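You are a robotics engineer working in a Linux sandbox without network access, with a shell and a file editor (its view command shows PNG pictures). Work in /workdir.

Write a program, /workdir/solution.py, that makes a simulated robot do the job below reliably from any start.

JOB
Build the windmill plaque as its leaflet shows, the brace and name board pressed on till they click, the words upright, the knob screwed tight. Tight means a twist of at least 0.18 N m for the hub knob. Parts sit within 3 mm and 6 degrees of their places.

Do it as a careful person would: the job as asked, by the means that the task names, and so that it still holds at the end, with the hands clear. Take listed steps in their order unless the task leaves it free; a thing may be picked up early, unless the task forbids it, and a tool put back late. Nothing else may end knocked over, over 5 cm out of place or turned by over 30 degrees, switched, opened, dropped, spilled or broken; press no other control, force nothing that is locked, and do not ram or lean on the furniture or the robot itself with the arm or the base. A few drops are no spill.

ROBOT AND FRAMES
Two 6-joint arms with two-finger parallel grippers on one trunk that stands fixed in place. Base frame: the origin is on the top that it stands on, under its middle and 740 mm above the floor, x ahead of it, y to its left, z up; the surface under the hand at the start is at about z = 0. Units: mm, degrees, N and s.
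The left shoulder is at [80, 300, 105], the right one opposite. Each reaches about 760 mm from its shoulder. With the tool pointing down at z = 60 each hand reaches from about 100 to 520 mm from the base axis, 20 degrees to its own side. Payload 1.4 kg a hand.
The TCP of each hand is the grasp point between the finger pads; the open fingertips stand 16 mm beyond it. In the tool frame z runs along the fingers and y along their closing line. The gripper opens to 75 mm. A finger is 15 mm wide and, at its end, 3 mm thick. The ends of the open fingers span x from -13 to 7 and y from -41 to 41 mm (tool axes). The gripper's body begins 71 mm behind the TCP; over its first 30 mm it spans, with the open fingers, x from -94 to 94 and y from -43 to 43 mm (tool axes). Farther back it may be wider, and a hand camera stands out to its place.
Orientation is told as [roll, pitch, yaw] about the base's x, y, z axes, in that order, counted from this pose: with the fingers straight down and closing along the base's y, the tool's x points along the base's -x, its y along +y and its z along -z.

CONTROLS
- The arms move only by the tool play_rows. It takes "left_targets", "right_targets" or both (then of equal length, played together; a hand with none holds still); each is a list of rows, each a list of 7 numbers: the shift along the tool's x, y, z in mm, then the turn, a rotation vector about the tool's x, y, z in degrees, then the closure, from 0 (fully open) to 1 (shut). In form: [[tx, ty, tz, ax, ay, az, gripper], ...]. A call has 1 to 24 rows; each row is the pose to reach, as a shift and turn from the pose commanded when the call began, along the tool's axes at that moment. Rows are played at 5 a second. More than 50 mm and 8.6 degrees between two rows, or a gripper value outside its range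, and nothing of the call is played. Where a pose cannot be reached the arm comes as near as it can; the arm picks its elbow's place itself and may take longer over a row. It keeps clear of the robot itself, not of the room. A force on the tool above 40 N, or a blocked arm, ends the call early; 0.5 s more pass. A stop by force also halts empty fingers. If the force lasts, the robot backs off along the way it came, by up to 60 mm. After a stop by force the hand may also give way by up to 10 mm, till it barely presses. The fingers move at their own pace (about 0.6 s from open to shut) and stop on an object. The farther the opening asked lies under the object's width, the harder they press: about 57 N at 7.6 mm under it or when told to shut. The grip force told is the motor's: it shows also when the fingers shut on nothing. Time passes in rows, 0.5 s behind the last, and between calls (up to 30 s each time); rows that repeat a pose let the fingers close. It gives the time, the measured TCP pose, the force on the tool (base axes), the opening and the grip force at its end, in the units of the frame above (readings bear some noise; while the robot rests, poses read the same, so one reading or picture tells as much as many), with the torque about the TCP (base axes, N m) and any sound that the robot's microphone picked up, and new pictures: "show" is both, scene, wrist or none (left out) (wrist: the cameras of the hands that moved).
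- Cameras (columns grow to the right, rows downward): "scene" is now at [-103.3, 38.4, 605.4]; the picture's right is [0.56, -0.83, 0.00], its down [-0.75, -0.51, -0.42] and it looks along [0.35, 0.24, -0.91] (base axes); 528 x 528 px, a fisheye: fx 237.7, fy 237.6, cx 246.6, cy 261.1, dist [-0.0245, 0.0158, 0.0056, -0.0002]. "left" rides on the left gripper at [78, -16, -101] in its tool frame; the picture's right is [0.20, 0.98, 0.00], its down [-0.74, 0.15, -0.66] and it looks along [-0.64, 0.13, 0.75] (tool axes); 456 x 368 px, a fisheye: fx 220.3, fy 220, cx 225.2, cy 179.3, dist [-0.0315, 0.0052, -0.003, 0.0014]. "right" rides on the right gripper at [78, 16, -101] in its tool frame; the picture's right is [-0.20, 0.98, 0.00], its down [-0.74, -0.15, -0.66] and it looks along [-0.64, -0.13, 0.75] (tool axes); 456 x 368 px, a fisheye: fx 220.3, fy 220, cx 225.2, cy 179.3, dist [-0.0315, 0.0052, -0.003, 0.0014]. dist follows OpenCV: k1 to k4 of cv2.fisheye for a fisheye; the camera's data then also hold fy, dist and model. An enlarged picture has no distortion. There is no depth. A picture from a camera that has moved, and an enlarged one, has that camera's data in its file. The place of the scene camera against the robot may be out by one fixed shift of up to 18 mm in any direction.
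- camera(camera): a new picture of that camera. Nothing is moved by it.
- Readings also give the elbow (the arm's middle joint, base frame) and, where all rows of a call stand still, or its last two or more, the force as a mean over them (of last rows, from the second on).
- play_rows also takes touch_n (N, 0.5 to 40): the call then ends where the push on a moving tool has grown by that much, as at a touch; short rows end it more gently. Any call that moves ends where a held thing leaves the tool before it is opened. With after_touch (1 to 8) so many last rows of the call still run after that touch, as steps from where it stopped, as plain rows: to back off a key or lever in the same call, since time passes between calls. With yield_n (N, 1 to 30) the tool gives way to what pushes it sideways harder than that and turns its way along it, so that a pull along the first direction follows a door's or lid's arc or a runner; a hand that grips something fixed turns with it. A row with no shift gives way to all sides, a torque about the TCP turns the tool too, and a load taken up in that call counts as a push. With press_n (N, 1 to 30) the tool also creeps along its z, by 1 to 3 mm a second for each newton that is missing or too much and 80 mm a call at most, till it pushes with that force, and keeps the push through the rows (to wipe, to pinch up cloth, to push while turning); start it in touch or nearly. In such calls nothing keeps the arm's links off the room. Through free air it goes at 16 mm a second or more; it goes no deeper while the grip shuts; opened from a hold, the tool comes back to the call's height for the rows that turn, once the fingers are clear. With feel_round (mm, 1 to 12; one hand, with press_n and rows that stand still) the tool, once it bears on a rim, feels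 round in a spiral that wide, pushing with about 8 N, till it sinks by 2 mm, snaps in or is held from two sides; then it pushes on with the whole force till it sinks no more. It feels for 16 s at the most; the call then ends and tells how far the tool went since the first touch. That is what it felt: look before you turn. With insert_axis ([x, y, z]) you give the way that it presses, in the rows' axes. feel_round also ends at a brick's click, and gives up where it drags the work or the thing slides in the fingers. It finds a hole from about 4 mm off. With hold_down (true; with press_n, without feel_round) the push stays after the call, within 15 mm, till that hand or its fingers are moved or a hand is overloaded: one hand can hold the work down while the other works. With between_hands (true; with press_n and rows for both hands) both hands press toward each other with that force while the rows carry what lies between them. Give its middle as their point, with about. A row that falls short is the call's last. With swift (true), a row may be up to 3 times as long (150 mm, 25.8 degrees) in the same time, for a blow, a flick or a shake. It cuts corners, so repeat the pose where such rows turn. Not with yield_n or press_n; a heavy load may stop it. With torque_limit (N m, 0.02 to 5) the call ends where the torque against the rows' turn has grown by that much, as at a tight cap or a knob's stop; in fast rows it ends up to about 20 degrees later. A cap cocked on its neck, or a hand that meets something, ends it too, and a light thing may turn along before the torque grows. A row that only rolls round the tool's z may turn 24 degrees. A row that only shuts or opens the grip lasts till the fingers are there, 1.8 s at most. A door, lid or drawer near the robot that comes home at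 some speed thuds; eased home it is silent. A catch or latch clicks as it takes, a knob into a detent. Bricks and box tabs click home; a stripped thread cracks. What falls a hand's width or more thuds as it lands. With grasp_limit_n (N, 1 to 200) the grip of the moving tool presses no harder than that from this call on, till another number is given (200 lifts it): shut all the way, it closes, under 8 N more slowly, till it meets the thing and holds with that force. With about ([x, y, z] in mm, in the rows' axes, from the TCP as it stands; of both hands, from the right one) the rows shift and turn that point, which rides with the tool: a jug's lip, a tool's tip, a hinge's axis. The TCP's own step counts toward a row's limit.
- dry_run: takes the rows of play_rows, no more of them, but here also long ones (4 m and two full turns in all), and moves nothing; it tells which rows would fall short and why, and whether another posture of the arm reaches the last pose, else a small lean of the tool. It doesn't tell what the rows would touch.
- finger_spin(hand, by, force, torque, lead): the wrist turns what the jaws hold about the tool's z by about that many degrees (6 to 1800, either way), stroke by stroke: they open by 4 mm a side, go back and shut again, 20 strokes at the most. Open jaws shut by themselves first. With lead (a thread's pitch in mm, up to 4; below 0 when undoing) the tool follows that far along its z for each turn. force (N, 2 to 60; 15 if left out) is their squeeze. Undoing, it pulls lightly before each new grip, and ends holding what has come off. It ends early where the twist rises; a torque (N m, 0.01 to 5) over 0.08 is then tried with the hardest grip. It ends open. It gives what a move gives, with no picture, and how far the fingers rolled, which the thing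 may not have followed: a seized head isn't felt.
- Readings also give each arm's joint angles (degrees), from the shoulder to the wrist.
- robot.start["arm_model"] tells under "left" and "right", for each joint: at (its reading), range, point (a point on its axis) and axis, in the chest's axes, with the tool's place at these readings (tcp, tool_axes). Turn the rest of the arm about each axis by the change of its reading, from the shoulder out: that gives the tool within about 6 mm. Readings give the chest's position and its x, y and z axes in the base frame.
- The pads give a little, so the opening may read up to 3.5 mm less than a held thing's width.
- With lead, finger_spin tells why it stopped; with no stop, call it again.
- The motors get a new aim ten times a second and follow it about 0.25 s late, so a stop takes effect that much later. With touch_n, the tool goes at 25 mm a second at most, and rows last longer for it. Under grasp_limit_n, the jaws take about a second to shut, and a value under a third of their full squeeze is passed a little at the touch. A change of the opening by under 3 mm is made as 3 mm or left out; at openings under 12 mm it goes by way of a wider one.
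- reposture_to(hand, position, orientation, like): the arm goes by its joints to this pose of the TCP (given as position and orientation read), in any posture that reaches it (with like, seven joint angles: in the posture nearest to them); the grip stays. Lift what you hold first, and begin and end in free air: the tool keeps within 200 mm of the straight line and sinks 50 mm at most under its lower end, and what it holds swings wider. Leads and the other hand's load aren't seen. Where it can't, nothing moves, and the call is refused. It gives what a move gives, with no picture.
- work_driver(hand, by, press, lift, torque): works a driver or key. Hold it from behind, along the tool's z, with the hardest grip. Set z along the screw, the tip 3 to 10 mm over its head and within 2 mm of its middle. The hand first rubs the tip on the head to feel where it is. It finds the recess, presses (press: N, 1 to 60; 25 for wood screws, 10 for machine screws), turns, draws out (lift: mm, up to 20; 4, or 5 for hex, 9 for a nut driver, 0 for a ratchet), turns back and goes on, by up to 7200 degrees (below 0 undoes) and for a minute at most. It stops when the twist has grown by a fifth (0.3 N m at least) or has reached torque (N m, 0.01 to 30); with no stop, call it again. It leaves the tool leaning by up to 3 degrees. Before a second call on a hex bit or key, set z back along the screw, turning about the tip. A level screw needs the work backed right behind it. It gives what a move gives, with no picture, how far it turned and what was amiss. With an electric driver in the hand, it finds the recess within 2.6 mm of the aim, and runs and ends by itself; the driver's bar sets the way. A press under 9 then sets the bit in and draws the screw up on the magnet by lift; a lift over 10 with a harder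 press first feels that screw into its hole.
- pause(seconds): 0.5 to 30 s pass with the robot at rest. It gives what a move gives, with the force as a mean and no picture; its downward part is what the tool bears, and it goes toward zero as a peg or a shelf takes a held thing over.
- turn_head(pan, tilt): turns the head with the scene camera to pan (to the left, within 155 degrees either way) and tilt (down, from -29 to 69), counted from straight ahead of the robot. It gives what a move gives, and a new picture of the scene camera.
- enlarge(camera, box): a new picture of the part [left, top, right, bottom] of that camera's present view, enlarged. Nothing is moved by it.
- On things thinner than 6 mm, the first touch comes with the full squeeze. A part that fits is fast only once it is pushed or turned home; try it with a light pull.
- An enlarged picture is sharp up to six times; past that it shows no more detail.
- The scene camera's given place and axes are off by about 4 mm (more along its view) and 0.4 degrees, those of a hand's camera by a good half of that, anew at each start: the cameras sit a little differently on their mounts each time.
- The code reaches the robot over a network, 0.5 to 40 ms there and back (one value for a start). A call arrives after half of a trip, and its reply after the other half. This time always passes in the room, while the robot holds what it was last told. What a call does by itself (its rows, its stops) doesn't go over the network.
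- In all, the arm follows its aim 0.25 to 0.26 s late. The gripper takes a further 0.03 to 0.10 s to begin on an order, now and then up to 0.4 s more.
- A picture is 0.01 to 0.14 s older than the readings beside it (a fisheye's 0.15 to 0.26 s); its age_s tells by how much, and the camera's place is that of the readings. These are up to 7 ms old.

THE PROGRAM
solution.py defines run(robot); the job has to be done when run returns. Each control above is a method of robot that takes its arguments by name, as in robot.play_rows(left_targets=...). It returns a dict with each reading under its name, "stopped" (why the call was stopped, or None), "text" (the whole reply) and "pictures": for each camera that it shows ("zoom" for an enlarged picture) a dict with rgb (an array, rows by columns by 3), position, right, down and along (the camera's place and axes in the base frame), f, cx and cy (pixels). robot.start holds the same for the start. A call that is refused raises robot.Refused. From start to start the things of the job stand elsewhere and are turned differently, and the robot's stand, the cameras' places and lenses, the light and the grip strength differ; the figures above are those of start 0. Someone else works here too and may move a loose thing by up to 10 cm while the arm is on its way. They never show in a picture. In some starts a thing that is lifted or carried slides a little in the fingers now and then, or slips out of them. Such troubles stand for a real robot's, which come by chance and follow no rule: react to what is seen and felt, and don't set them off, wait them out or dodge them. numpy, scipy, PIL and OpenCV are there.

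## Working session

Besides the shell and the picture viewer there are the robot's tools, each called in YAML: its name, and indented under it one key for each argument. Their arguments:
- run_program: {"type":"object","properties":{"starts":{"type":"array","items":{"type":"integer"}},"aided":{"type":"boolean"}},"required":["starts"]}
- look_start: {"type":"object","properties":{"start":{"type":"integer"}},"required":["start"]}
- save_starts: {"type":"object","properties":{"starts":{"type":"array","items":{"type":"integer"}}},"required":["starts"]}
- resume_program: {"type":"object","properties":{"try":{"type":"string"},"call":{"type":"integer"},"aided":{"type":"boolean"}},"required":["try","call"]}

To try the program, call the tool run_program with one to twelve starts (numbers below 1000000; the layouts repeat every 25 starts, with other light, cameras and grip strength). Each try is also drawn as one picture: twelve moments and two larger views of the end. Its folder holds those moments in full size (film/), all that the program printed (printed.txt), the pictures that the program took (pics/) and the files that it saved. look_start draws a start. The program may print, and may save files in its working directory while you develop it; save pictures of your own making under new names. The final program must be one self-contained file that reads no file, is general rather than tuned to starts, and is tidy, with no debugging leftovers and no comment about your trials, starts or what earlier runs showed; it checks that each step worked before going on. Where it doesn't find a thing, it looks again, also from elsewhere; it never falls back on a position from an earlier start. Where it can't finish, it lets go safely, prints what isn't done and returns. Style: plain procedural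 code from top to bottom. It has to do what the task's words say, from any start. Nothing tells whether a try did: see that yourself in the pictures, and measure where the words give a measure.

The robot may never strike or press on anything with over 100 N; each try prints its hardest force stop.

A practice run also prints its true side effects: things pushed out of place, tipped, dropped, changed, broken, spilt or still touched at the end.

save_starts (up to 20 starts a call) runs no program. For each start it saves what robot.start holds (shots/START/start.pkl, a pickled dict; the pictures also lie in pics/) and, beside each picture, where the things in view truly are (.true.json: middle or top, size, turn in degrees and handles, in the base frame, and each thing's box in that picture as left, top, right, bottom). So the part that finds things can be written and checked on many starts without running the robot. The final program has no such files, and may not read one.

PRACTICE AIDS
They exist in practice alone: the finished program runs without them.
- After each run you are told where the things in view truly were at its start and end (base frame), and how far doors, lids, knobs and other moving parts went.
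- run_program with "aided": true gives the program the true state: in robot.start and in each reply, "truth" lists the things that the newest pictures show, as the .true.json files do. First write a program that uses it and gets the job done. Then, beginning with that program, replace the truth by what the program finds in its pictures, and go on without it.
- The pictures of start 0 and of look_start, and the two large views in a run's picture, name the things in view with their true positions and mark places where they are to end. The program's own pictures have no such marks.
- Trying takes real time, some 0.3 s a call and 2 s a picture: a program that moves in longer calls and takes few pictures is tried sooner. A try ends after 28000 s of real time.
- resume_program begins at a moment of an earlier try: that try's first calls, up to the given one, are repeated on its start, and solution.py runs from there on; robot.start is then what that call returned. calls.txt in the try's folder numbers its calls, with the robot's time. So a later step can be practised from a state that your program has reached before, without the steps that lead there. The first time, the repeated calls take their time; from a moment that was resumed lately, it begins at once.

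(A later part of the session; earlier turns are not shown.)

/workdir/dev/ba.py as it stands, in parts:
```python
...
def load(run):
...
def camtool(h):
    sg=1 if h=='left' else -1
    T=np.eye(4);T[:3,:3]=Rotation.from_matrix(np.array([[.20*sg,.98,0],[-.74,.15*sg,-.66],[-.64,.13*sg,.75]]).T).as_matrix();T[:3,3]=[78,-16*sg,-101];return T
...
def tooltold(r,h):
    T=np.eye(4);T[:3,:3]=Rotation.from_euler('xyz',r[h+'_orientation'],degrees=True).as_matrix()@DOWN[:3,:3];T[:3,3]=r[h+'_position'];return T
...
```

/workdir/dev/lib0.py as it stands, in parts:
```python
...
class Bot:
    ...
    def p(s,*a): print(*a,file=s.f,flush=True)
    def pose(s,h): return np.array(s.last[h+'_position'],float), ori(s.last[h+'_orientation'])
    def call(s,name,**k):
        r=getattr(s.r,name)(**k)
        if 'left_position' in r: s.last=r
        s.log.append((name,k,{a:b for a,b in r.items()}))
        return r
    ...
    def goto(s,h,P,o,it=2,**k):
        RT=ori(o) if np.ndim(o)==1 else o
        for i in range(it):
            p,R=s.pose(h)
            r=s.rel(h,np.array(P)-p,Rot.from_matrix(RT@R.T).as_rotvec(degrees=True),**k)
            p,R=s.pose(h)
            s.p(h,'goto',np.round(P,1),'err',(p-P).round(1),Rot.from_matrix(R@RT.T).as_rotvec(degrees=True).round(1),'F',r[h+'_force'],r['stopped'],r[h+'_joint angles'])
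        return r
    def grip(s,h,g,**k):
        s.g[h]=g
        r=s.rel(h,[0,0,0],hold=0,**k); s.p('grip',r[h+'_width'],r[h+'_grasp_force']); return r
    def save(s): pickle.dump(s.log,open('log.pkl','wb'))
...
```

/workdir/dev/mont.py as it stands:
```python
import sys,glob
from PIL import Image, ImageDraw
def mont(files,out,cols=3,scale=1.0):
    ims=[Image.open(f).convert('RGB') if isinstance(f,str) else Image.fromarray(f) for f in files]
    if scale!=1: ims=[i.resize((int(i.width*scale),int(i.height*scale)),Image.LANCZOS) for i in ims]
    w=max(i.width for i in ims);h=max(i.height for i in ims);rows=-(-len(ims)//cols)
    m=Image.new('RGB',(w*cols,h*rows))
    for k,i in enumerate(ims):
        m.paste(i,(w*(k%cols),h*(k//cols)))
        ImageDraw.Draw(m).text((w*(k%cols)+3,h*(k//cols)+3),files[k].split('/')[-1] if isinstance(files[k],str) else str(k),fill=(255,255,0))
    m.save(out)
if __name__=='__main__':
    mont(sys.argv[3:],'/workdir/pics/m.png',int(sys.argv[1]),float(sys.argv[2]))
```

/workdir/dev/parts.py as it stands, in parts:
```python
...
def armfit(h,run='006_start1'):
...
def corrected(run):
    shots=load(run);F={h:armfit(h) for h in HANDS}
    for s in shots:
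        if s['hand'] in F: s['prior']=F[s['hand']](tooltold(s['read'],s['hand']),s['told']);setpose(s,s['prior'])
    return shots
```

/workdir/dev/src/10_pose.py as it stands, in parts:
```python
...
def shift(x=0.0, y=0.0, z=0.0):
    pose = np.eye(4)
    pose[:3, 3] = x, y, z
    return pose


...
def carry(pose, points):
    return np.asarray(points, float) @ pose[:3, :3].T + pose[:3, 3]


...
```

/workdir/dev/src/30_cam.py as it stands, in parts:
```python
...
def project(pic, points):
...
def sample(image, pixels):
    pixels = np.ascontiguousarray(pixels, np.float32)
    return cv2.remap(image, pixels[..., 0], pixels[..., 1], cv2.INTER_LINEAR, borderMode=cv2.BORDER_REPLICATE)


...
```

run_program:
  starts: [1]
  aided: true

```text
start 1: the program ran to its end; ended at 190 s after 162 calls; force stops 0; side effects: none; picture: runs/007_start1/film.png
truly, at the start (base frame, mm): pallet plaque middle [340.0, -20.0, 52.0], turned -90.0 degrees; tower leg middle [430.0, 181.0, 15.0], turned -1.0 degrees; tower leg middle [430.0, 135.0, 15.0], turned 1.0 degrees; slotted wheel middle [477.0, 385.0, 17.0], turned 150.0 degrees; red windmill sail middle [201.0, -196.0, 19.0], turned 1.0 degrees; silver windmill sail middle [479.0, -220.0, 19.0], turned -85.0 degrees; red windmill sail middle [221.0, -350.0, 19.0], turned -87.0 degrees; silver windmill sail middle [307.0, -220.0, 19.0], turned -89.0 degrees; red windmill sail middle [307.0, -350.0, 19.0], turned -91.0 degrees; silver windmill sail middle [258.0, -444.0, 19.0], turned 179.0 degrees; red windmill sail middle [393.0, -220.0, 19.0], turned -95.0 degrees; silver windmill sail middle [409.0, -366.0, 19.0], turned 3.0 degrees; white hub cover middle [216.0, 358.0, 15.0], turned -103.0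 degrees; tower brace middle [305.0, 175.0, 15.0], turned -86.0 degrees; red name board middle [290.0, 320.0, 15.0], turned -93.0 degrees; hub knob middle [167.0, 156.0, 20.0], turned -110.0 degrees
truly, at the end (base frame, mm): pallet plaque middle [340.0, -20.0, 52.0], turned -90.0 degrees; tower leg middle [429.0, 178.0, 15.0], turned -1.0 degrees; tower leg middle [430.0, 135.0, 15.0], turned 1.0 degrees; slotted wheel middle [477.0, 385.0, 17.0], turned 150.0 degrees; red windmill sail middle [201.0, -196.0, 19.0], turned 1.0 degrees; silver windmill sail middle [479.0, -220.0, 19.0], turned -85.0 degrees; red windmill sail middle [221.0, -350.0, 19.0], turned -87.0 degrees; silver windmill sail middle [307.0, -220.0, 19.0], turned -89.0 degrees; red windmill sail middle [307.0, -350.0, 19.0], turned -91.0 degrees; silver windmill sail middle [258.0, -444.0, 19.0], turned 179.0 degrees; red windmill sail middle [394.0, -222.0, 19.0], turned -95.0 degrees; silver windmill sail middle [409.0, -366.0, 19.0], turned 3.0 degrees; white hub cover middle [217.0, 360.0, 15.0], turned -103.0 degrees; tower brace middle [307.0, 173.0, 15.0], turned -86.0 degrees; red name board middle [292.0, 319.0, 15.0], turned -92.0 degrees; hub knob middle [154.0, 168.0, 14.0], turned -120.0 degrees
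```

```bash
cd /workdir; R=$(ls -d runs/* | tail -1); grep grip $R/log.txt | tr '\n' ';'; python3 dev/mont.py 4 0.8 $(ls $R/pics/*zoom.png)
```

```text
grip 14.8 50.3;grip 41.0 0.0;grip 12.9 49.9;grip 41.0 0.0;grip 13.3 50.0;grip 41.0 0.1;grip 27.4 50.2;grip 52.4 0.2;grip 26.6 50.0;grip 52.4 0.0;grip 53.6 49.7;grip 74.9 0.1;
```

View /workdir/pics/m.png

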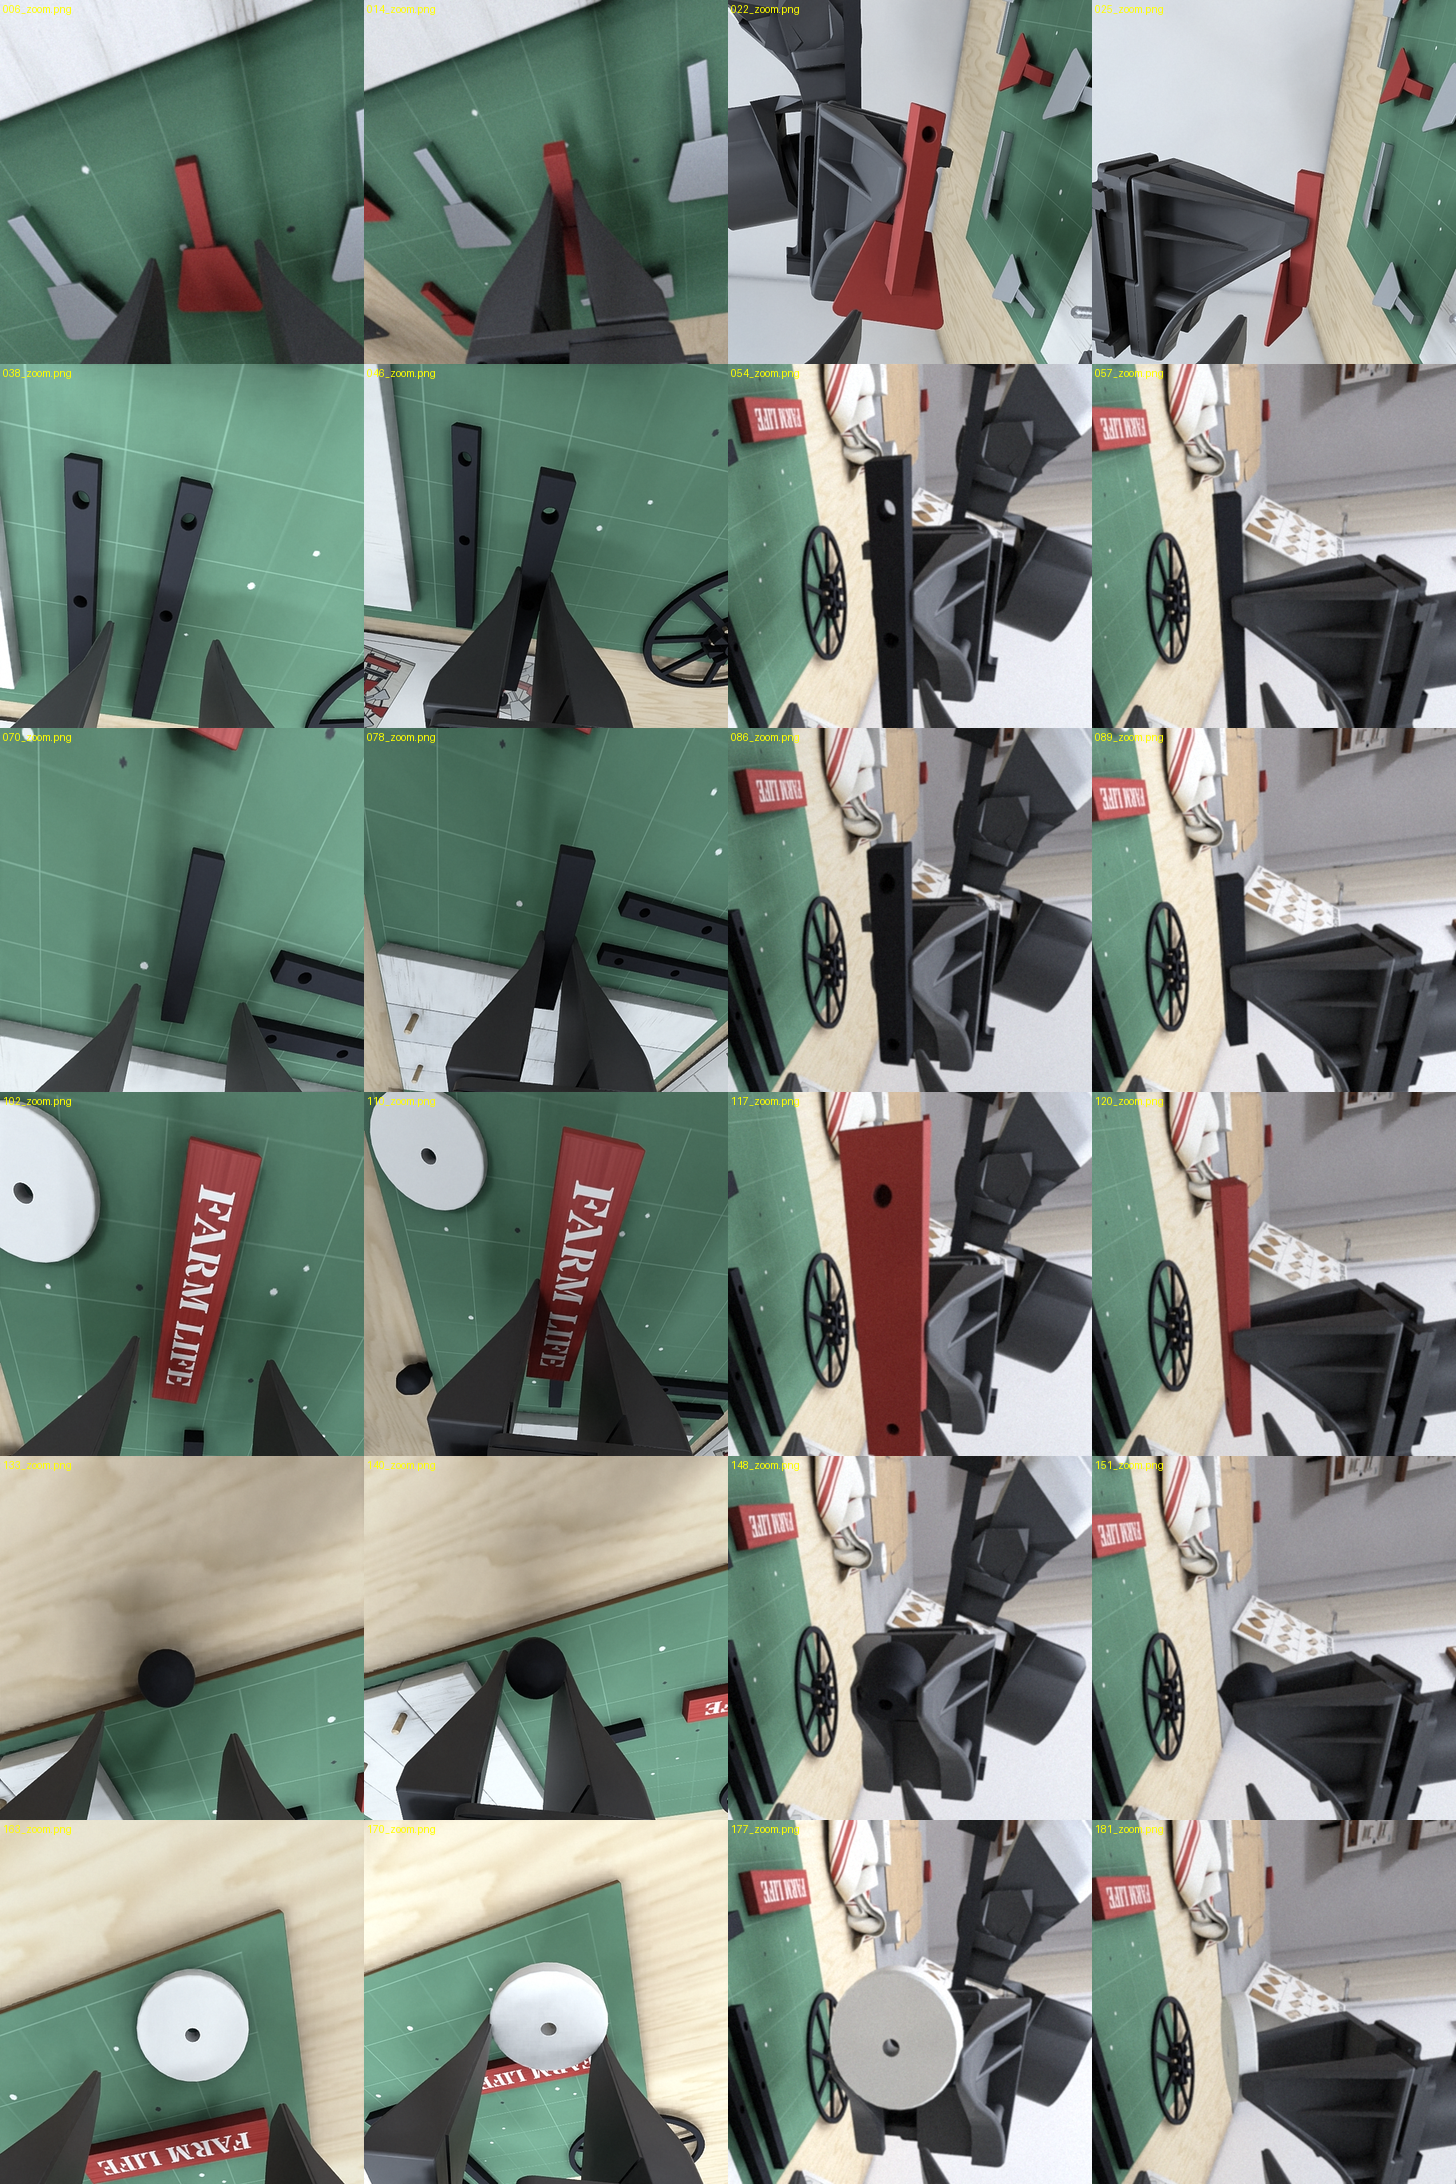

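```bash
cd /workdir/dev; cat > m6.py <<'E'
from parts import *
from mont import mont
shots=corrected('007_start1')
shots=[s for s in shots if s['hand']!='scene']
print(len(shots),[s['hand'] for s in shots[:8]])
F={h:armfit(h) for h in HANDS}
def tool(s,h):
    X=tooltold(s['read'],h);return F[h](X,X@camtool(h))@inv(camtool(h))
# finger side view, rectified on the tool's xz plane; own view on the yz plane
def rect(pic,T,ax,ay,xs,ys,k=5):
    X,Y=np.meshgrid(np.arange(*xs,1/k),np.arange(*ys,1/k))
    P=X[...,None]*np.array(ax)+Y[...,None]*np.array(ay)
    im=sample(pic['rgb'],project(pic,carry(T,P)));im=np.clip(255*(im/255)**.6,0,255).astype(np.uint8)
    for x in range(-200,200,10):
        c=(255,0,0) if x==0 else (255,255,0)
        if xs[0]<=x<xs[1]: im[::4,int((x-xs[0])*k)]=c
        if ys[0]<=x<ys[1]: im[int((x-ys[0])*k),::4]=c
    return im
s=shots[3];T=tool(s,'right')
a=rect(s['pics'][1],T@shift(y=7),[1,0,0],[0,0,1],(-80,70),(-100,40))
s=shots[7];T=tool(s,'left')
b=rect(s['pics'][0],T@shift(y=-7),[1,0,0],[0,0,1],(-110,150),(-260,40),2.33)
s=shots[18];T=tool(s,'left')
c=np.clip(255*(s['pics'][1]['rgb'][170:380,120:330]/255)**.5,0,255).astype(np.uint8)
s=shots[19];d=np.clip(255*(s['pics'][1]['rgb'][190:400,120:330]/255)**.5,0,255).astype(np.uint8)
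mont([a,b,np.vstack([cv2.resize(c,(350,350)),cv2.resize(d,(350,350))])],'/workdir/pics/m.png',3)
E
python3 m6.py
```

```text
24 ['right', 'right', 'left', 'left', 'left', 'left', 'right', 'right']
```

View /workdir/pics/m.png

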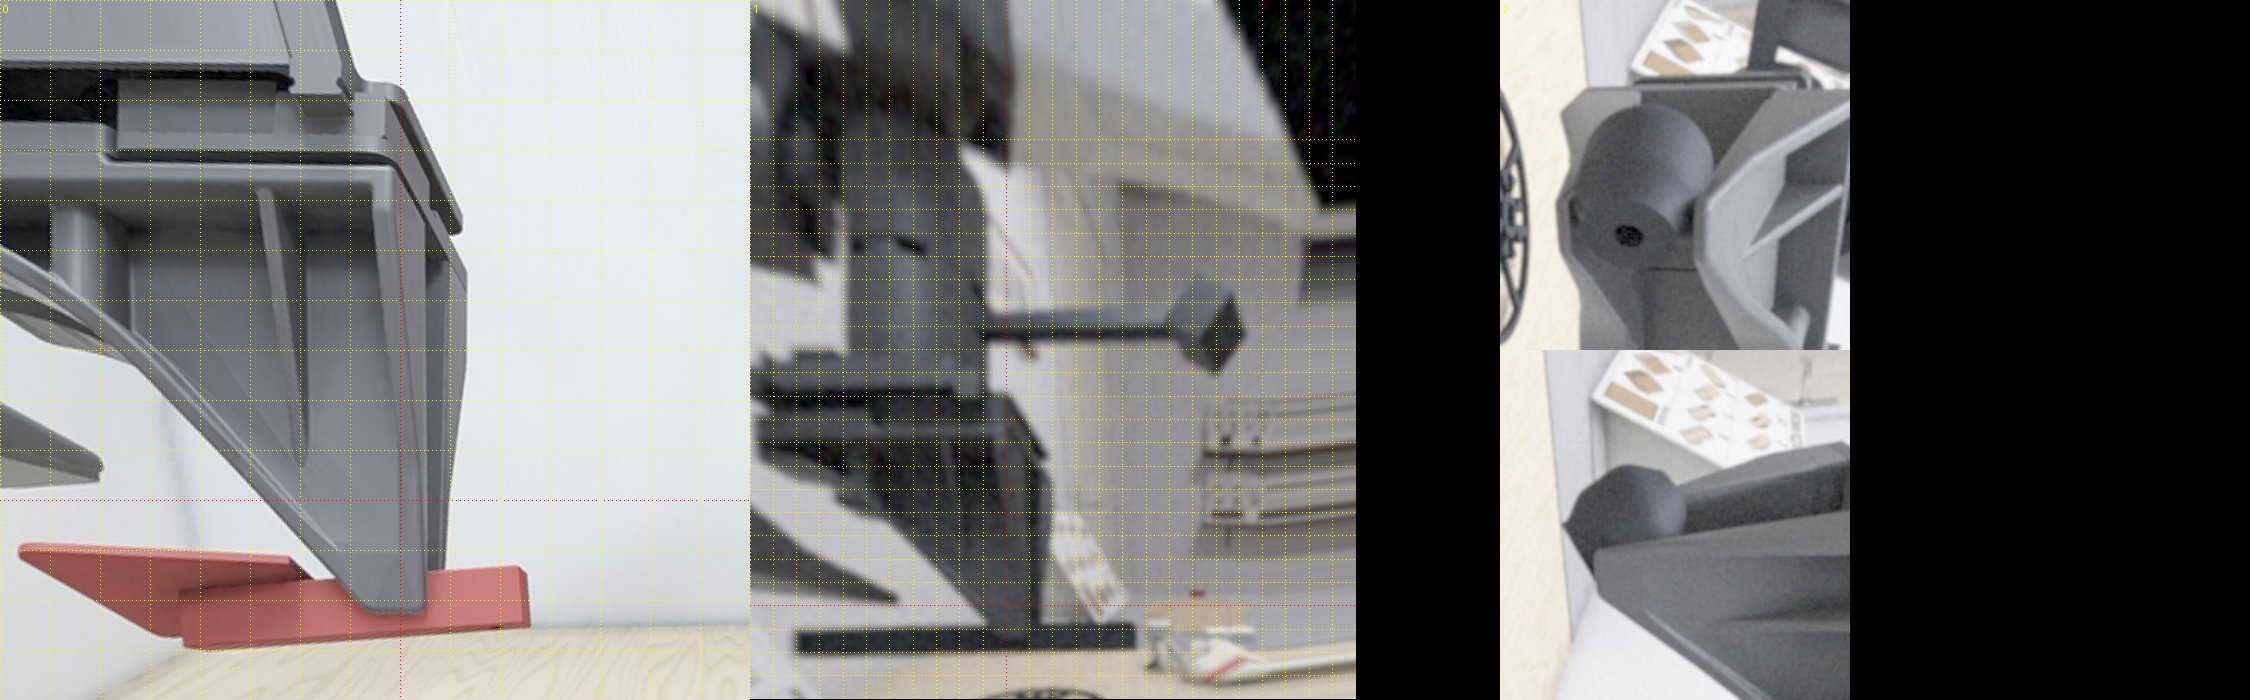

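```bash
cd /workdir/dev; cat > m7.py <<'E'
from parts import *
from mont import mont
def rect(pic,T,ax,ay,xs,ys,k=5,gam=.6):
    X,Y=np.meshgrid(np.arange(*xs,1/k),np.arange(*ys,1/k))
    P=X[...,None]*np.array(ax)+Y[...,None]*np.array(ay)
    im=sample(pic['rgb'],project(pic,carry(T,P)));im=np.clip(255*(im/255)**gam,0,255).astype(np.uint8)
    for x in range(-600,600,10):
        c=(255,0,0) if x==0 else (255,255,0)
        if xs[0]<=x<xs[1]: im[::4,int((x-xs[0])*k)]=c
        if ys[0]<=x<ys[1]: im[int((x-ys[0])*k),::4]=c
    return im
if __name__=='__main__':
    shots=load('006_start1');acc=[]
    for h in HANDS:
        M=np.mean([inv(tooltold(s['read'],h))@s['told'] for s in shots if s['hand']==h],0);print(M.round(4).tolist())
    s=shots[0];T=tooltold(s['read'],'left')
    pic=dict(s['pics'][0]);pic['rgb']=np.mean([x['pics'][0]['rgb'] for x in shots[:16]],0)
    a=rect(pic,T@shift(x=6),[0,1,0],[0,0,1],(-80,80),(-90,30))
    s=shots[2];T=tooltold(s['read'],'left')
    b=rect(s['pics'][1],T@shift(x=6),[0,1,0],[0,0,1],(-55,-25),(-10,25),16)
    c=rect(s['pics'][1],T@shift(x=6),[0,1,0],[0,0,1],(25,55),(-10,25),16)
    mont([a,np.hstack([b,c])],'/workdir/pics/m.png',2)
E
python3 m7.py
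```

```text
[[0.2029, -0.7381, -0.6435, 78.1795], [0.9792, 0.1537, 0.1325, -16.0416], [0.0011, -0.657, 0.7539, -100.6578], [0.0, 0.0, 0.0, 1.0]]
[[-0.2032, -0.739, -0.6423, 77.7727], [0.9791, -0.1527, -0.134, 16.318], [0.0009, -0.6561, 0.7547, -100.2732], [0.0, 0.0, 0.0, 1.0]]
```

View /workdir/pics/m.png

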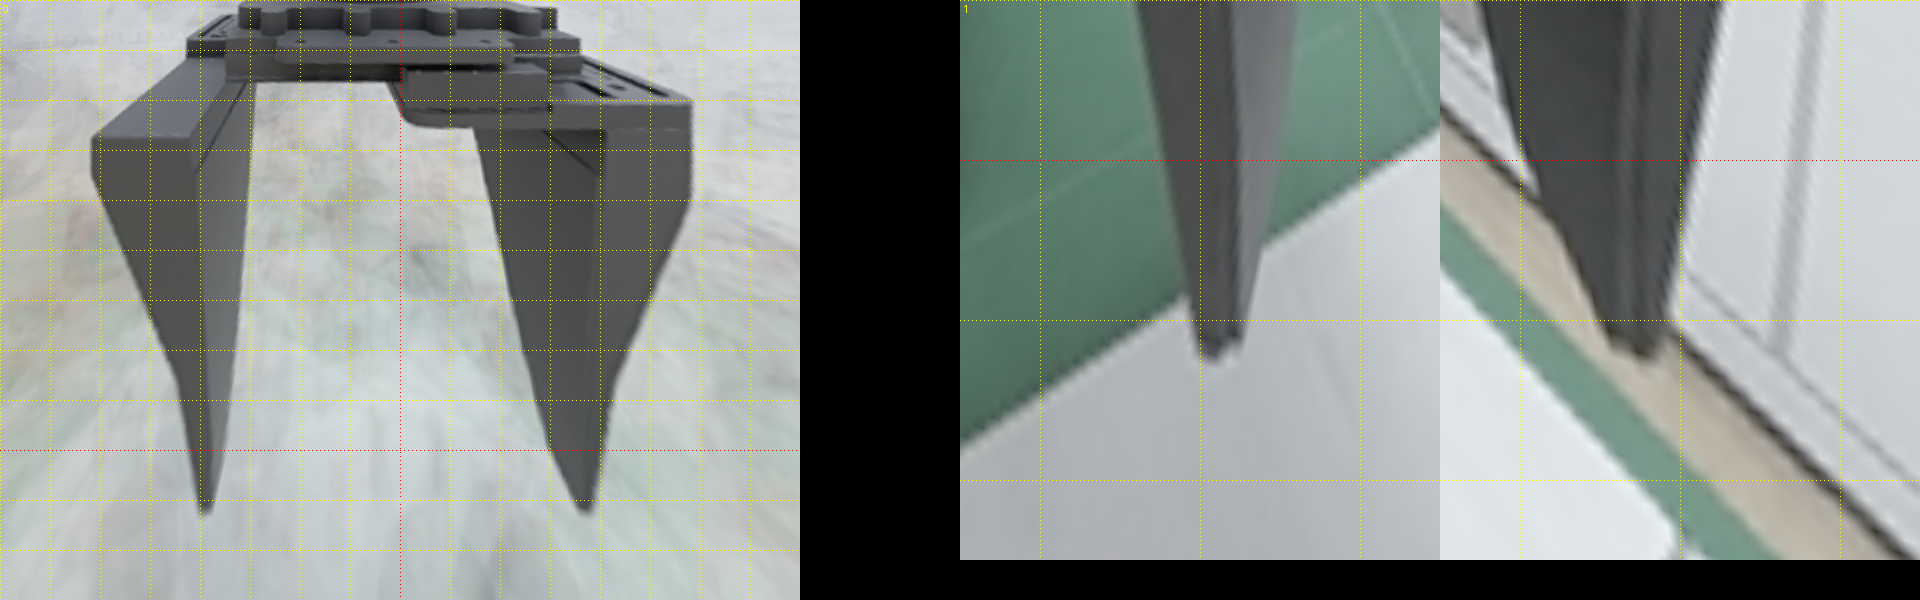

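```bash
cd /workdir; cat > solution.py <<'E'
import sys,os; sys.path.insert(0,'/workdir/dev')
from lib0 import *
def run(robot):
    b=Bot(robot)
    for h,sg in[('left',1),('right',-1)]:
        b.goto(h,[100,60*sg,110],[0,0,-70*sg],it=1)
        for g in(0,.45,.85):
            b.grip(h,g); b.call('camera',camera=h); b.call('enlarge',camera=h,box=[130,90,320,280])
        b.goto(h,[350,330*sg,90],[0,0,0],it=1)
    h='right'
    def step(d,tag,hold=0):
        p0,_=b.pose(h)
        rows=[[*d,0,0,0,b.g[h]]]*(1+hold)
        r=b.call('play_rows',right_targets=rows);p,_=b.pose(h)
        b.p(tag,d,(p-p0).round(1),r['right_force'],r['right_orientation'])
    if robot.start['head pan, tilt'][0]==3.0:
        for ax in range(3):
            for sgn,n in[(1,8),(-1,12),(1,10)]:
                for i in range(n):
                    d=[0.,0.,0.];d[ax]=0.5*sgn;step(d,'step')
    b.save()
E
```

```text
(no output)
```

run_program:
  starts: [1,2,5,13]

```text
start 1: the program ran to its end; ended at 84 s after 112 calls; force stops 0; side effects: none; picture: runs/008_start1/film.png
truly, at the start (base frame, mm): pallet plaque middle [340.0, -20.0, 52.0], turned -90.0 degrees; tower leg middle [430.0, 181.0, 15.0], turned -1.0 degrees; tower leg middle [430.0, 135.0, 15.0], turned 1.0 degrees; slotted wheel middle [477.0, 385.0, 17.0], turned 150.0 degrees; red windmill sail middle [201.0, -196.0, 19.0], turned 1.0 degrees; silver windmill sail middle [479.0, -220.0, 19.0], turned -85.0 degrees; red windmill sail middle [221.0, -350.0, 19.0], turned -87.0 degrees; silver windmill sail middle [307.0, -220.0, 19.0], turned -89.0 degrees; red windmill sail middle [307.0, -350.0, 19.0], turned -91.0 degrees; silver windmill sail middle [258.0, -444.0, 19.0], turned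 179.0 degrees; red windmill sail middle [393.0, -220.0, 19.0], turned -95.0 degrees; silver windmill sail middle [409.0, -366.0, 19.0], turned 3.0 degrees; white hub cover middle [216.0, 358.0, 15.0], turned -103.0 degrees; tower brace middle [305.0, 175.0, 15.0], turned -86.0 degrees; red name board middle [290.0, 320.0, 15.0], turned -93.0 degrees; hub knob middle [167.0, 156.0, 20.0], turned -110.0 degrees
truly, at the end (base frame, mm): pallet plaque middle [340.0, -20.0, 52.0], turned -90.0 degrees; tower leg middle [430.0, 181.0, 15.0], turned -1.0 degrees; tower leg middle [430.0, 135.0, 15.0], turned 1.0 degrees; slotted wheel middle [477.0, 385.0, 17.0], turned 150.0 degrees; red windmill sail middle [201.0, -196.0, 19.0], turned 1.0 degrees; silver windmill sail middle [479.0, -220.0, 19.0], turned -85.0 degrees; red windmill sail middle [221.0, -350.0, 19.0], turned -87.0 degrees; silver windmill sail middle [307.0, -220.0, 19.0], turned -89.0 degrees; red windmill sail middle [307.0, -350.0, 19.0], turned -91.0 degrees; silver windmill sail middle [258.0, -444.0, 19.0], turned 179.0 degrees; red windmill sail middle [393.0, -220.0, 19.0], turned -95.0 degrees; silver windmill sail middle [409.0, -366.0, 19.0], turned 3.0 degrees; white hub cover middle [216.0, 358.0, 15.0], turned -103.0 degrees; tower brace middle [305.0, 175.0, 15.0], turned -86.0 degrees; red name board middle [290.0, 320.0, 15.0], turned -93.0 degrees; hub knob middle [167.0, 156.0, 20.0], turned -110.0 degrees

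start 2: the program ran to its end; ended at 19 s after 22 calls; force stops 0; side effects: none; picture: runs/008_start2/film.png
truly, at the start (base frame, mm): pallet plaque middle [340.0, -119.0, 52.0], turned -89.0 degrees; tower leg middle [428.0, 82.0, 15.0], turned 0.0 degrees; tower leg middle [428.0, 36.0, 15.0], turned 2.0 degrees; slotted wheel middle [465.0, 263.0, 17.0], turned -105.0 degrees; red windmill sail middle [206.0, -328.0, 19.0], turned 159.0 degrees; silver windmill sail middle [481.0, -318.0, 19.0], turned -84.0 degrees; red windmill sail middle [193.0, -448.0, 19.0], turned 86.0 degrees; silver windmill sail middle [309.0, -320.0, 19.0], turned -88.0 degrees; red windmill sail middle [320.0, -521.0, 19.0], turned 73.0 degrees; silver windmill sail middle [412.0, -430.0, 19.0], turned 82.0 degrees; red windmill sail middle [395.0, -319.0, 19.0], turned -94.0 degrees; silver windmill sail middle [517.0, -469.0, 19.0], turned 42.0 degrees; white hub cover middle [217.0, 284.0, 15.0], turned -45.0 degrees; tower brace middle [303.0, 75.0, 15.0], turned -85.0 degrees; red name board middle [204.0, 203.0, 15.0], turned -9.0 degrees; hub knob middle [220.0, 144.0, 24.0], turned 10.0 degrees
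truly, at the end (base frame, mm): pallet plaque middle [340.0, -119.0, 52.0], turned -89.0 degrees; tower leg middle [428.0, 82.0, 15.0], turned 0.0 degrees; tower leg middle [428.0, 36.0, 15.0], turned 2.0 degrees; slotted wheel middle [465.0, 263.0, 17.0], turned -105.0 degrees; red windmill sail middle [206.0, -328.0, 19.0], turned 159.0 degrees; silver windmill sail middle [481.0, -318.0, 19.0], turned -84.0 degrees; red windmill sail middle [193.0, -448.0, 19.0], turned 86.0 degrees; silver windmill sail middle [309.0, -320.0, 19.0], turned -88.0 degrees; red windmill sail middle [320.0, -521.0, 19.0], turned 73.0 degrees; silver windmill sail middle [412.0, -430.0, 19.0], turned 82.0 degrees; red windmill sail middle [395.0, -319.0, 19.0], turned -94.0 degrees; silver windmill sail middle [517.0, -469.0, 19.0], turned 42.0 degrees; white hub cover middle [217.0, 284.0, 15.0], turned -45.0 degrees; tower brace middle [303.0, 75.0, 15.0], turned -85.0 degrees; red name board middle [204.0, 203.0, 15.0], turned -9.0 degrees; hub knob middle [220.0, 144.0, 24.0], turned 10.0 degrees

start 5: the program ran to its end; ended at 19 s after 22 calls; force stops 0; side effects: none; picture: runs/008_start5/film.png
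truly, at the start (base frame, mm): pallet plaque middle [340.0, -120.0, 52.0], turned -90.0 degrees; tower leg middle [430.0, 81.0, 15.0], turned -1.0 degrees; tower leg middle [430.0, 35.0, 15.0], turned 1.0 degrees; slotted wheel middle [421.0, 287.0, 17.0], turned -102.0 degrees; red windmill sail middle [184.0, -332.0, 19.0], turned -94.0 degrees; silver windmill sail middle [479.0, -320.0, 19.0], turned -85.0 degrees; red windmill sail middle [169.0, -468.0, 16.0], turned -123.0 degrees; silver windmill sail middle [307.0, -320.0, 19.0], turned -89.0 degrees; red windmill sail middle [287.0, -465.0, 19.0], turned -143.0 degrees; silver windmill sail middle [393.0, -450.0, 19.0], turned -93.0 degrees; red windmill sail middle [393.0, -320.0, 19.0], turned -95.0 degrees; silver windmill sail middle [512.0, -544.0, 19.0], turned -105.0 degrees; white hub cover middle [199.0, 96.0, 15.0], turned -138.0 degrees; tower brace middle [305.0, 75.0, 15.0], turned -86.0 degrees; red name board middle [290.0, 220.0, 15.0], turned -93.0 degrees; hub knob middle [218.0, 211.0, 24.0], turned -86.0 degrees
truly, at the end (base frame, mm): pallet plaque middle [340.0, -120.0, 52.0], turned -90.0 degrees; tower leg middle [430.0, 81.0, 15.0], turned -1.0 degrees; tower leg middle [430.0, 35.0, 15.0], turned 1.0 degrees; slotted wheel middle [421.0, 287.0, 17.0], turned -102.0 degrees; red windmill sail middle [184.0, -332.0, 19.0], turned -94.0 degrees; silver windmill sail middle [479.0, -320.0, 19.0], turned -85.0 degrees; red windmill sail middle [169.0, -468.0, 16.0], turned -123.0 degrees; silver windmill sail middle [307.0, -320.0, 19.0], turned -89.0 degrees; red windmill sail middle [287.0, -465.0, 19.0], turned -143.0 degrees; silver windmill sail middle [393.0, -450.0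, 19.0], turned -93.0 degrees; red windmill sail middle [393.0, -320.0, 19.0], turned -95.0 degrees; silver windmill sail middle [512.0, -544.0, 19.0], turned -105.0 degrees; white hub cover middle [199.0, 96.0, 15.0], turned -138.0 degrees; tower brace middle [305.0, 75.0, 15.0], turned -86.0 degrees; red name board middle [290.0, 220.0, 15.0], turned -93.0 degrees; hub knob middle [218.0, 211.0, 24.0], turned -86.0 degrees

start 13: the program ran to its end; ended at 18 s after 22 calls; force stops 0; side effects: none; picture: runs/008_start13/film.png
truly, at the start (base frame, mm): pallet plaque middle [343.0, -22.0, 52.0], turned -90.0 degrees; tower leg middle [434.0, 179.0, 15.0], turned -1.0 degrees; tower leg middle [434.0, 133.0, 15.0], turned 1.0 degrees; slotted wheel middle [424.0, 324.0, 17.0], turned -3.0 degrees; red windmill sail middle [167.0, -266.0, 15.0], turned -168.0 degrees; silver windmill sail middle [482.0, -223.0, 19.0], turned -85.0 degrees; red windmill sail middle [199.0, -403.0, 19.0], turned -9.0 degrees; silver windmill sail middle [310.0, -222.0, 19.0], turned -89.0 degrees; red windmill sail middle [310.0, -352.0, 19.0], turned -91.0 degrees; silver windmill sail middle [417.0, -335.0, 19.0], turned -129.0 degrees; red windmill sail middle [396.0, -222.0, 19.0], turned -95.0 degrees; silver windmill sail middle [532.0, -414.0, 17.0], turned 156.0 degrees; white hub cover middle [86.0, 147.0, 6.0], turned -160.0 degrees; tower brace middle [309.0, 173.0, 15.0], turned -86.0 degrees; red name board middle [252.0, 368.0, 15.0], turned -93.0 degrees; hub knob middle [193.0, 339.0, 24.0], turned -140.0 degrees
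truly, at the end (base frame, mm): pallet plaque middle [343.0, -22.0, 52.0], turned -90.0 degrees; tower leg middle [434.0, 179.0, 15.0], turned -1.0 degrees; tower leg middle [434.0, 133.0, 15.0], turned 1.0 degrees; slotted wheel middle [424.0, 324.0, 17.0], turned -3.0 degrees; red windmill sail middle [167.0, -266.0, 15.0], turned -168.0 degrees; silver windmill sail middle [482.0, -223.0, 19.0], turned -85.0 degrees; red windmill sail middle [199.0, -403.0, 19.0], turned -9.0 degrees; silver windmill sail middle [310.0, -222.0, 19.0], turned -89.0 degrees; red windmill sail middle [310.0, -352.0, 19.0], turned -91.0 degrees; silver windmill sail middle [417.0, -335.0, 19.0], turned -129.0 degrees; red windmill sail middle [396.0, -222.0, 19.0], turned -95.0 degrees; white hub cover middle [86.0, 147.0, 6.0], turned -160.0 degrees; tower brace middle [309.0, 173.0, 15.0], turned -86.0 degrees; red name board middle [252.0, 368.0, 15.0], turned -93.0 degrees; hub knob middle [193.0, 339.0, 24.0], turned -140.0 degrees; tea towel middle [258.0, 593.0, 17.0], its own corners [[384.0, 595.0, 2.0], [289.0, 603.0, 1.0], [135.0, 525.0, 1.0], [207.0, 634.0, 15.0]], 19% lying open
```

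```bash
cd /workdir; grep step runs/008_start1/log.txt | cut -c6- | awk '{printf "%s | ", $0; if (NR%1==0) print ""}' | sed 's/  */ /g; s/, /,/g' | head -90
```

```text
[0.5,0.0,0.0] [0. 0. 0.] [-3.1,0.8,-1.7] [-0.2,-0.3,0.1] | 
[0.5,0.0,0.0] [-0.4 -0.8 0.1] [-0.3,-0.2,0.1] [-0.2,-0.3,0.0] | 
[0.5,0.0,0.0] [0. 0. 0.] [0.7,-0.7,0.2] [-0.2,-0.3,0.0] | 
[0.5,0.0,0.0] [0. 0. 0.] [0.3,0.5,0.2] [-0.2,-0.3,0.0] | 
[0.5,0.0,0.0] [-1.5 0.2 -0.6] [3.1,0.0,1.3] [-0.2,-0.1,0.0] | 
[0.5,0.0,0.0] [-1. 0.1 -0.2] [2.6,0.7,1.0] [-0.1,0.0,0.0] | 
[0.5,0.0,0.0] [0. 0. 0.] [2.8,0.2,0.6] [-0.1,0.0,0.0] | 
[0.5,0.0,0.0] [-2. 0.2 -0.1] [4.0,0.3,-0.1] [-0.1,0.0,0.0] | 
[-0.5,0.0,0.0] [ 0. 0. -0.1] [2.7,0.5,1.6] [-0.1,0.0,0.0] | 
[-0.5,0.0,0.0] [0.7 0.3 0.9] [-1.6,0.7,-1.1] [-0.2,-0.1,0.1] | 
[-0.5,0.0,0.0] [1.3 0. 1. ] [-3.7,-0.1,-2.0] [-0.2,-0.2,0.1] | 
[-0.5,0.0,0.0] [ 1.1 -0.2 0. ] [-2.6,-0.8,-2.0] [-0.2,-0.3,0.1] | 
[-0.5,0.0,0.0] [0.1 0. 0. ] [-1.9,0.0,-1.9] [-0.2,-0.3,0.1] | 
[-0.5,0.0,0.0] [ 1.9 0.2 -0.1] [-2.0,0.5,-1.2] [-0.2,-0.3,0.1] | 
[-0.5,0.0,0.0] [ 0. -0.1 -0.5] [-1.2,0.1,-0.2] [-0.2,-0.2,0.1] | 
[-0.5,0.0,0.0] [0. 0. 0.] [-2.4,-1.2,-1.4] [-0.2,-0.2,0.1] | 
[-0.5,0.0,0.0] [ 0.1 -0.1 -0.2] [-1.1,0.1,0.7] [-0.2,-0.2,0.1] | 
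[-0.5,0.0,0.0] [ 1. -0.4 -0.5] [-3.5,-0.7,-2.6] [-0.2,-0.2,0.1] | 
[-0.5,0.0,0.0] [ 0.1 -0.2 0. ] [-2.6,0.0,-1.0] [-0.2,-0.2,0.1] | 
[-0.5,0.0,0.0] [0.1 0.6 0.2] [-3.5,0.4,-1.7] [-0.2,-0.2,0.1] | 
[0.5,0.0,0.0] [0.1 0.1 0. ] [-1.9,0.7,-0.6] [-0.2,-0.2,0.1] | 
[0.5,0.0,0.0] [-0.4 -0.1 -0.2] [2.0,0.1,0.3] [-0.2,-0.2,0.1] | 
[0.5,0.0,0.0] [-0.4 -0.1 -0.2] [1.8,-0.8,1.3] [-0.2,-0.1,0.1] | 
[0.5,0.0,0.0] [-0.7 -0.2 -0.1] [2.5,0.0,0.4] [-0.2,-0.1,0.1] | 
[0.5,0.0,0.0] [-0.3 0.1 1. ] [1.9,-0.6,-0.1] [-0.2,-0.2,0.1] | 
[0.5,0.0,0.0] [-0.8 0.1 -0.1] [2.5,0.1,0.5] [-0.2,-0.1,0.1] | 
[0.5,0.0,0.0] [0. 0. 0.] [2.8,-0.4,1.3] [-0.2,-0.1,0.1] | 
[0.5,0.0,0.0] [-0.9 0.1 -0.1] [2.4,-0.3,1.2] [-0.1,-0.1,0.0] | 
[0.5,0.0,0.0] [ 0. 0. -0.1] [2.6,0.6,0.1] [-0.1,-0.1,0.0] | 
[0.5,0.0,0.0] [-1.2 0.1 0.1] [1.0,-0.3,-1.7] [-0.1,0.0,0.1] | 
[0.0,0.5,0.0] [0. 0.4 0.1] [1.8,0.5,-2.2] [-0.1,0.0,0.1] | 
[0.0,0.5,0.0] [1.2 0.4 0.9] [-2.4,0.1,-1.8] [-0.2,-0.2,0.1] | 
[0.0,0.5,0.0] [-0.2 1.2 -0.5] [2.9,-1.3,0.9] [-0.2,-0.2,0.2] | 
[0.0,0.5,0.0] [-1.4 -0.5 -0.3] [2.7,-0.1,0.2] [-0.1,0.0,0.2] | 
[0.0,0.5,0.0] [0. 0. 0.] [2.4,0.2,1.0] [-0.1,0.0,0.2] | 
[0.0,0.5,0.0] [ 0. 0.9 -0.4] [2.6,0.1,0.1] [-0.1,0.0,0.2] | 
[0.0,0.5,0.0] [0. 0.8 0.1] [-0.8,-0.8,-0.4] [-0.1,0.0,0.2] | 
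[0.0,0.5,0.0] [-0.4 0.3 -0.2] [2.1,0.6,0.3] [-0.1,0.0,0.2] | 
[0.0,-0.5,0.0] [-0.1 -0.2 0. ] [3.2,-0.1,0.6] [-0.1,0.0,0.1] | 
[0.0,-0.5,0.0] [0. 0. 0.] [0.8,-1.1,-1.1] [-0.1,0.0,0.1] | 
[0.0,-0.5,0.0] [ 0. -1.4 0.2] [0.0,1.2,-0.8] [-0.1,0.0,0.0] | 
[0.0,-0.5,0.0] [ 1.1 -0.7 0.8] [-2.1,0.4,-2.2] [-0.2,-0.2,0.0] | 
[0.0,-0.5,0.0] [0.1 0. 0. ] [-1.9,0.6,-0.4] [-0.2,-0.2,0.0] | 
[0.0,-0.5,0.0] [ 0.2 -0.4 -0.5] [-0.4,0.7,0.7] [-0.2,-0.2,0.0] | 
[0.0,-0.5,0.0] [-0.6 -0.7 -0.3] [1.9,-0.2,1.2] [-0.2,-0.1,0.0] | 
[0.0,-0.5,0.0] [0. 0. 0.] [0.9,0.8,0.8] [-0.2,-0.1,-0.1] | 
[0.0,-0.5,0.0] [ 0. -0.8 0.2] [0.7,1.0,0.0] [-0.2,-0.1,-0.1] | 
[0.0,-0.5,0.0] [0. 0. 0.] [0.4,-0.3,-1.0] [-0.2,-0.1,-0.1] | 
[0.0,-0.5,0.0] [0. 0. 0.] [-0.2,0.4,0.5] [-0.2,-0.1,-0.1] | 
[0.0,-0.5,0.0] [ 0.5 -0.7 -1.4] [-2.6,0.6,-0.4] [-0.2,-0.1,-0.1] | 
[0.0,0.5,0.0] [0.5 0.3 0.2] [-1.5,-0.1,-0.8] [-0.2,-0.1,0.0] | 
[0.0,0.5,0.0] [-0.1 0.1 0. ] [0.1,0.9,0.2] [-0.2,-0.1,0.0] | 
[0.0,0.5,0.0] [-0.2 0.1 0.5] [-0.7,0.7,-1.0] [-0.2,-0.1,0.0] | 
[0.0,0.5,0.0] [-0.5 -0.1 0.1] [3.0,-0.3,1.4] [-0.2,-0.1,0.0] | 
[0.0,0.5,0.0] [-0.4 0.8 -0.6] [2.3,-0.7,1.0] [-0.1,0.0,0.1] | 
[0.0,0.5,0.0] [-1.2 0.7 0. ] [2.0,-0.4,0.8] [-0.1,0.0,0.2] | 
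[0.0,0.5,0.0] [ 0.7 -0.1 0.6] [-1.9,0.3,-1.0] [-0.2,-0.1,0.2] | 
[0.0,0.5,0.0] [ 0.1 0.9 -0.1] [1.9,-0.5,1.4] [-0.2,-0.1,0.2] | 
[0.0,0.5,0.0] [0.6 0.7 0.1] [-2.5,-0.2,-0.8] [-0.2,-0.1,0.2] | 
[0.0,0.5,0.0] [0.4 0.8 0.1] [-2.5,-1.0,-0.5] [-0.2,-0.1,0.2] | 
[0.0,0.0,0.5] [-0.1 -0.2 0. ] [0.3,-1.2,0.5] [-0.2,-0.1,0.2] | 
[0.0,0.0,0.5] [-0.2 0.5 -0.9] [1.4,-0.4,-0.1] [-0.1,-0.1,0.2] | 
[0.0,0.0,0.5] [ 0.1 0.1 -0.1] [0.6,0.0,0.0] [-0.1,-0.1,0.2] | 
[0.0,0.0,0.5] [0. 0. 0.] [0.2,-0.3,0.2] [-0.1,-0.1,0.2] | 
[0.0,0.0,0.5] [-0.4 -0.1 -0.5] [1.2,-0.4,1.0] [-0.1,-0.1,0.2] | 
[0.0,0.0,0.5] [-0.1 -0.1 -0.7] [0.7,-0.6,1.3] [-0.1,0.0,0.2] | 
[0.0,0.0,0.5] [ 0.6 0. -0.7] [-0.3,-1.0,0.4] [-0.1,-0.1,0.2] | 
[0.0,0.0,0.5] [-0.5 -0.8 -0.2] [1.2,-1.0,1.2] [-0.1,-0.1,0.0] | 
[0.0,0.0,-0.5] [-0.1 -0.5 0.1] [0.7,0.2,-0.4] [-0.1,-0.1,0.0] | 
[0.0,0.0,-0.5] [0. 0.2 0. ] [0.7,0.9,0.8] [-0.1,-0.1,0.0] | 
[0.0,0.0,-0.5] [0.1 1. 0. ] [1.1,-0.8,1.1] [-0.1,-0.1,0.2] | 
[0.0,0.0,-0.5] [ 0.9 -0.1 1. ] [-2.0,0.1,-1.2] [-0.2,-0.2,0.2] | 
[0.0,0.0,-0.5] [0.1 0. 0. ] [-3.3,-0.5,-1.2] [-0.2,-0.2,0.2] | 
[0.0,0.0,-0.5] [-0.6 -0.2 0.3] [0.2,0.4,-0.5] [-0.1,-0.1,0.1] | 
[0.0,0.0,-0.5] [ 0.1 -0.1 0.4] [-0.5,0.2,-0.8] [-0.2,-0.1,0.1] | 
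[0.0,0.0,-0.5] [0.1 0. 1.1] [-2.9,-0.7,-2.9] [-0.2,-0.1,0.1] | 
[0.0,0.0,-0.5] [0.4 0.1 0.8] [-5.1,0.2,-1.2] [-0.2,-0.2,0.1] | 
[0.0,0.0,-0.5] [ 0.6 -0.1 0.9] [-2.2,-0.1,-1.1] [-0.2,-0.2,0.1] | 
[0.0,0.0,-0.5] [-0.7 0. 0.2] [0.5,-0.2,-0.4] [-0.2,-0.1,0.1] | 
[0.0,0.0,-0.5] [0. 0. 0.] [-0.4,0.3,-1.1] [-0.2,-0.1,0.1] | 
[0.0,0.0,0.5] [ 0.1 0. -0.2] [0.5,-0.3,-0.1] [-0.2,-0.1,0.1] | 
[0.0,0.0,0.5] [0. 0. 0.1] [-0.1,0.3,-0.4] [-0.2,-0.1,0.1] | 
[0.0,0.0,0.5] [0. 0. 0.] [0.9,-1.2,-0.3] [-0.2,-0.1,0.1] | 
[0.0,0.0,0.5] [-0.3 0.4 -1.7] [2.1,0.2,2.1] [-0.2,-0.1,0.1] | 
[0.0,0.0,0.5] [-1.2 -0.3 -0.2] [-2.1,-0.2,-0.3] [-0.1,0.0,0.1] | 
[0.0,0.0,0.5] [0.1 0.3 0. ] [-1.8,-0.2,0.3] [-0.1,0.0,0.1] | 
[0.0,0.0,0.5] [-0.4 -0.1 -0.9] [2.8,1.0,0.8] [-0.1,0.0,0.1] | 
[0.0,0.0,0.5] [0. 0. 0.] [1.9,-0.1,-0.9] [-0.1,0.0,0.1] | 
[0.0,0.0,0.5] [ 0.8 0.3 -0.5] [-0.1,-1.0,0.7] [-0.1,-0.1,0.1] | 
[0.0,0.0,0.5] [0. 0. 0.] [0.3,-0.3,0.6] [-0.1,-0.1,0.1] | 
```

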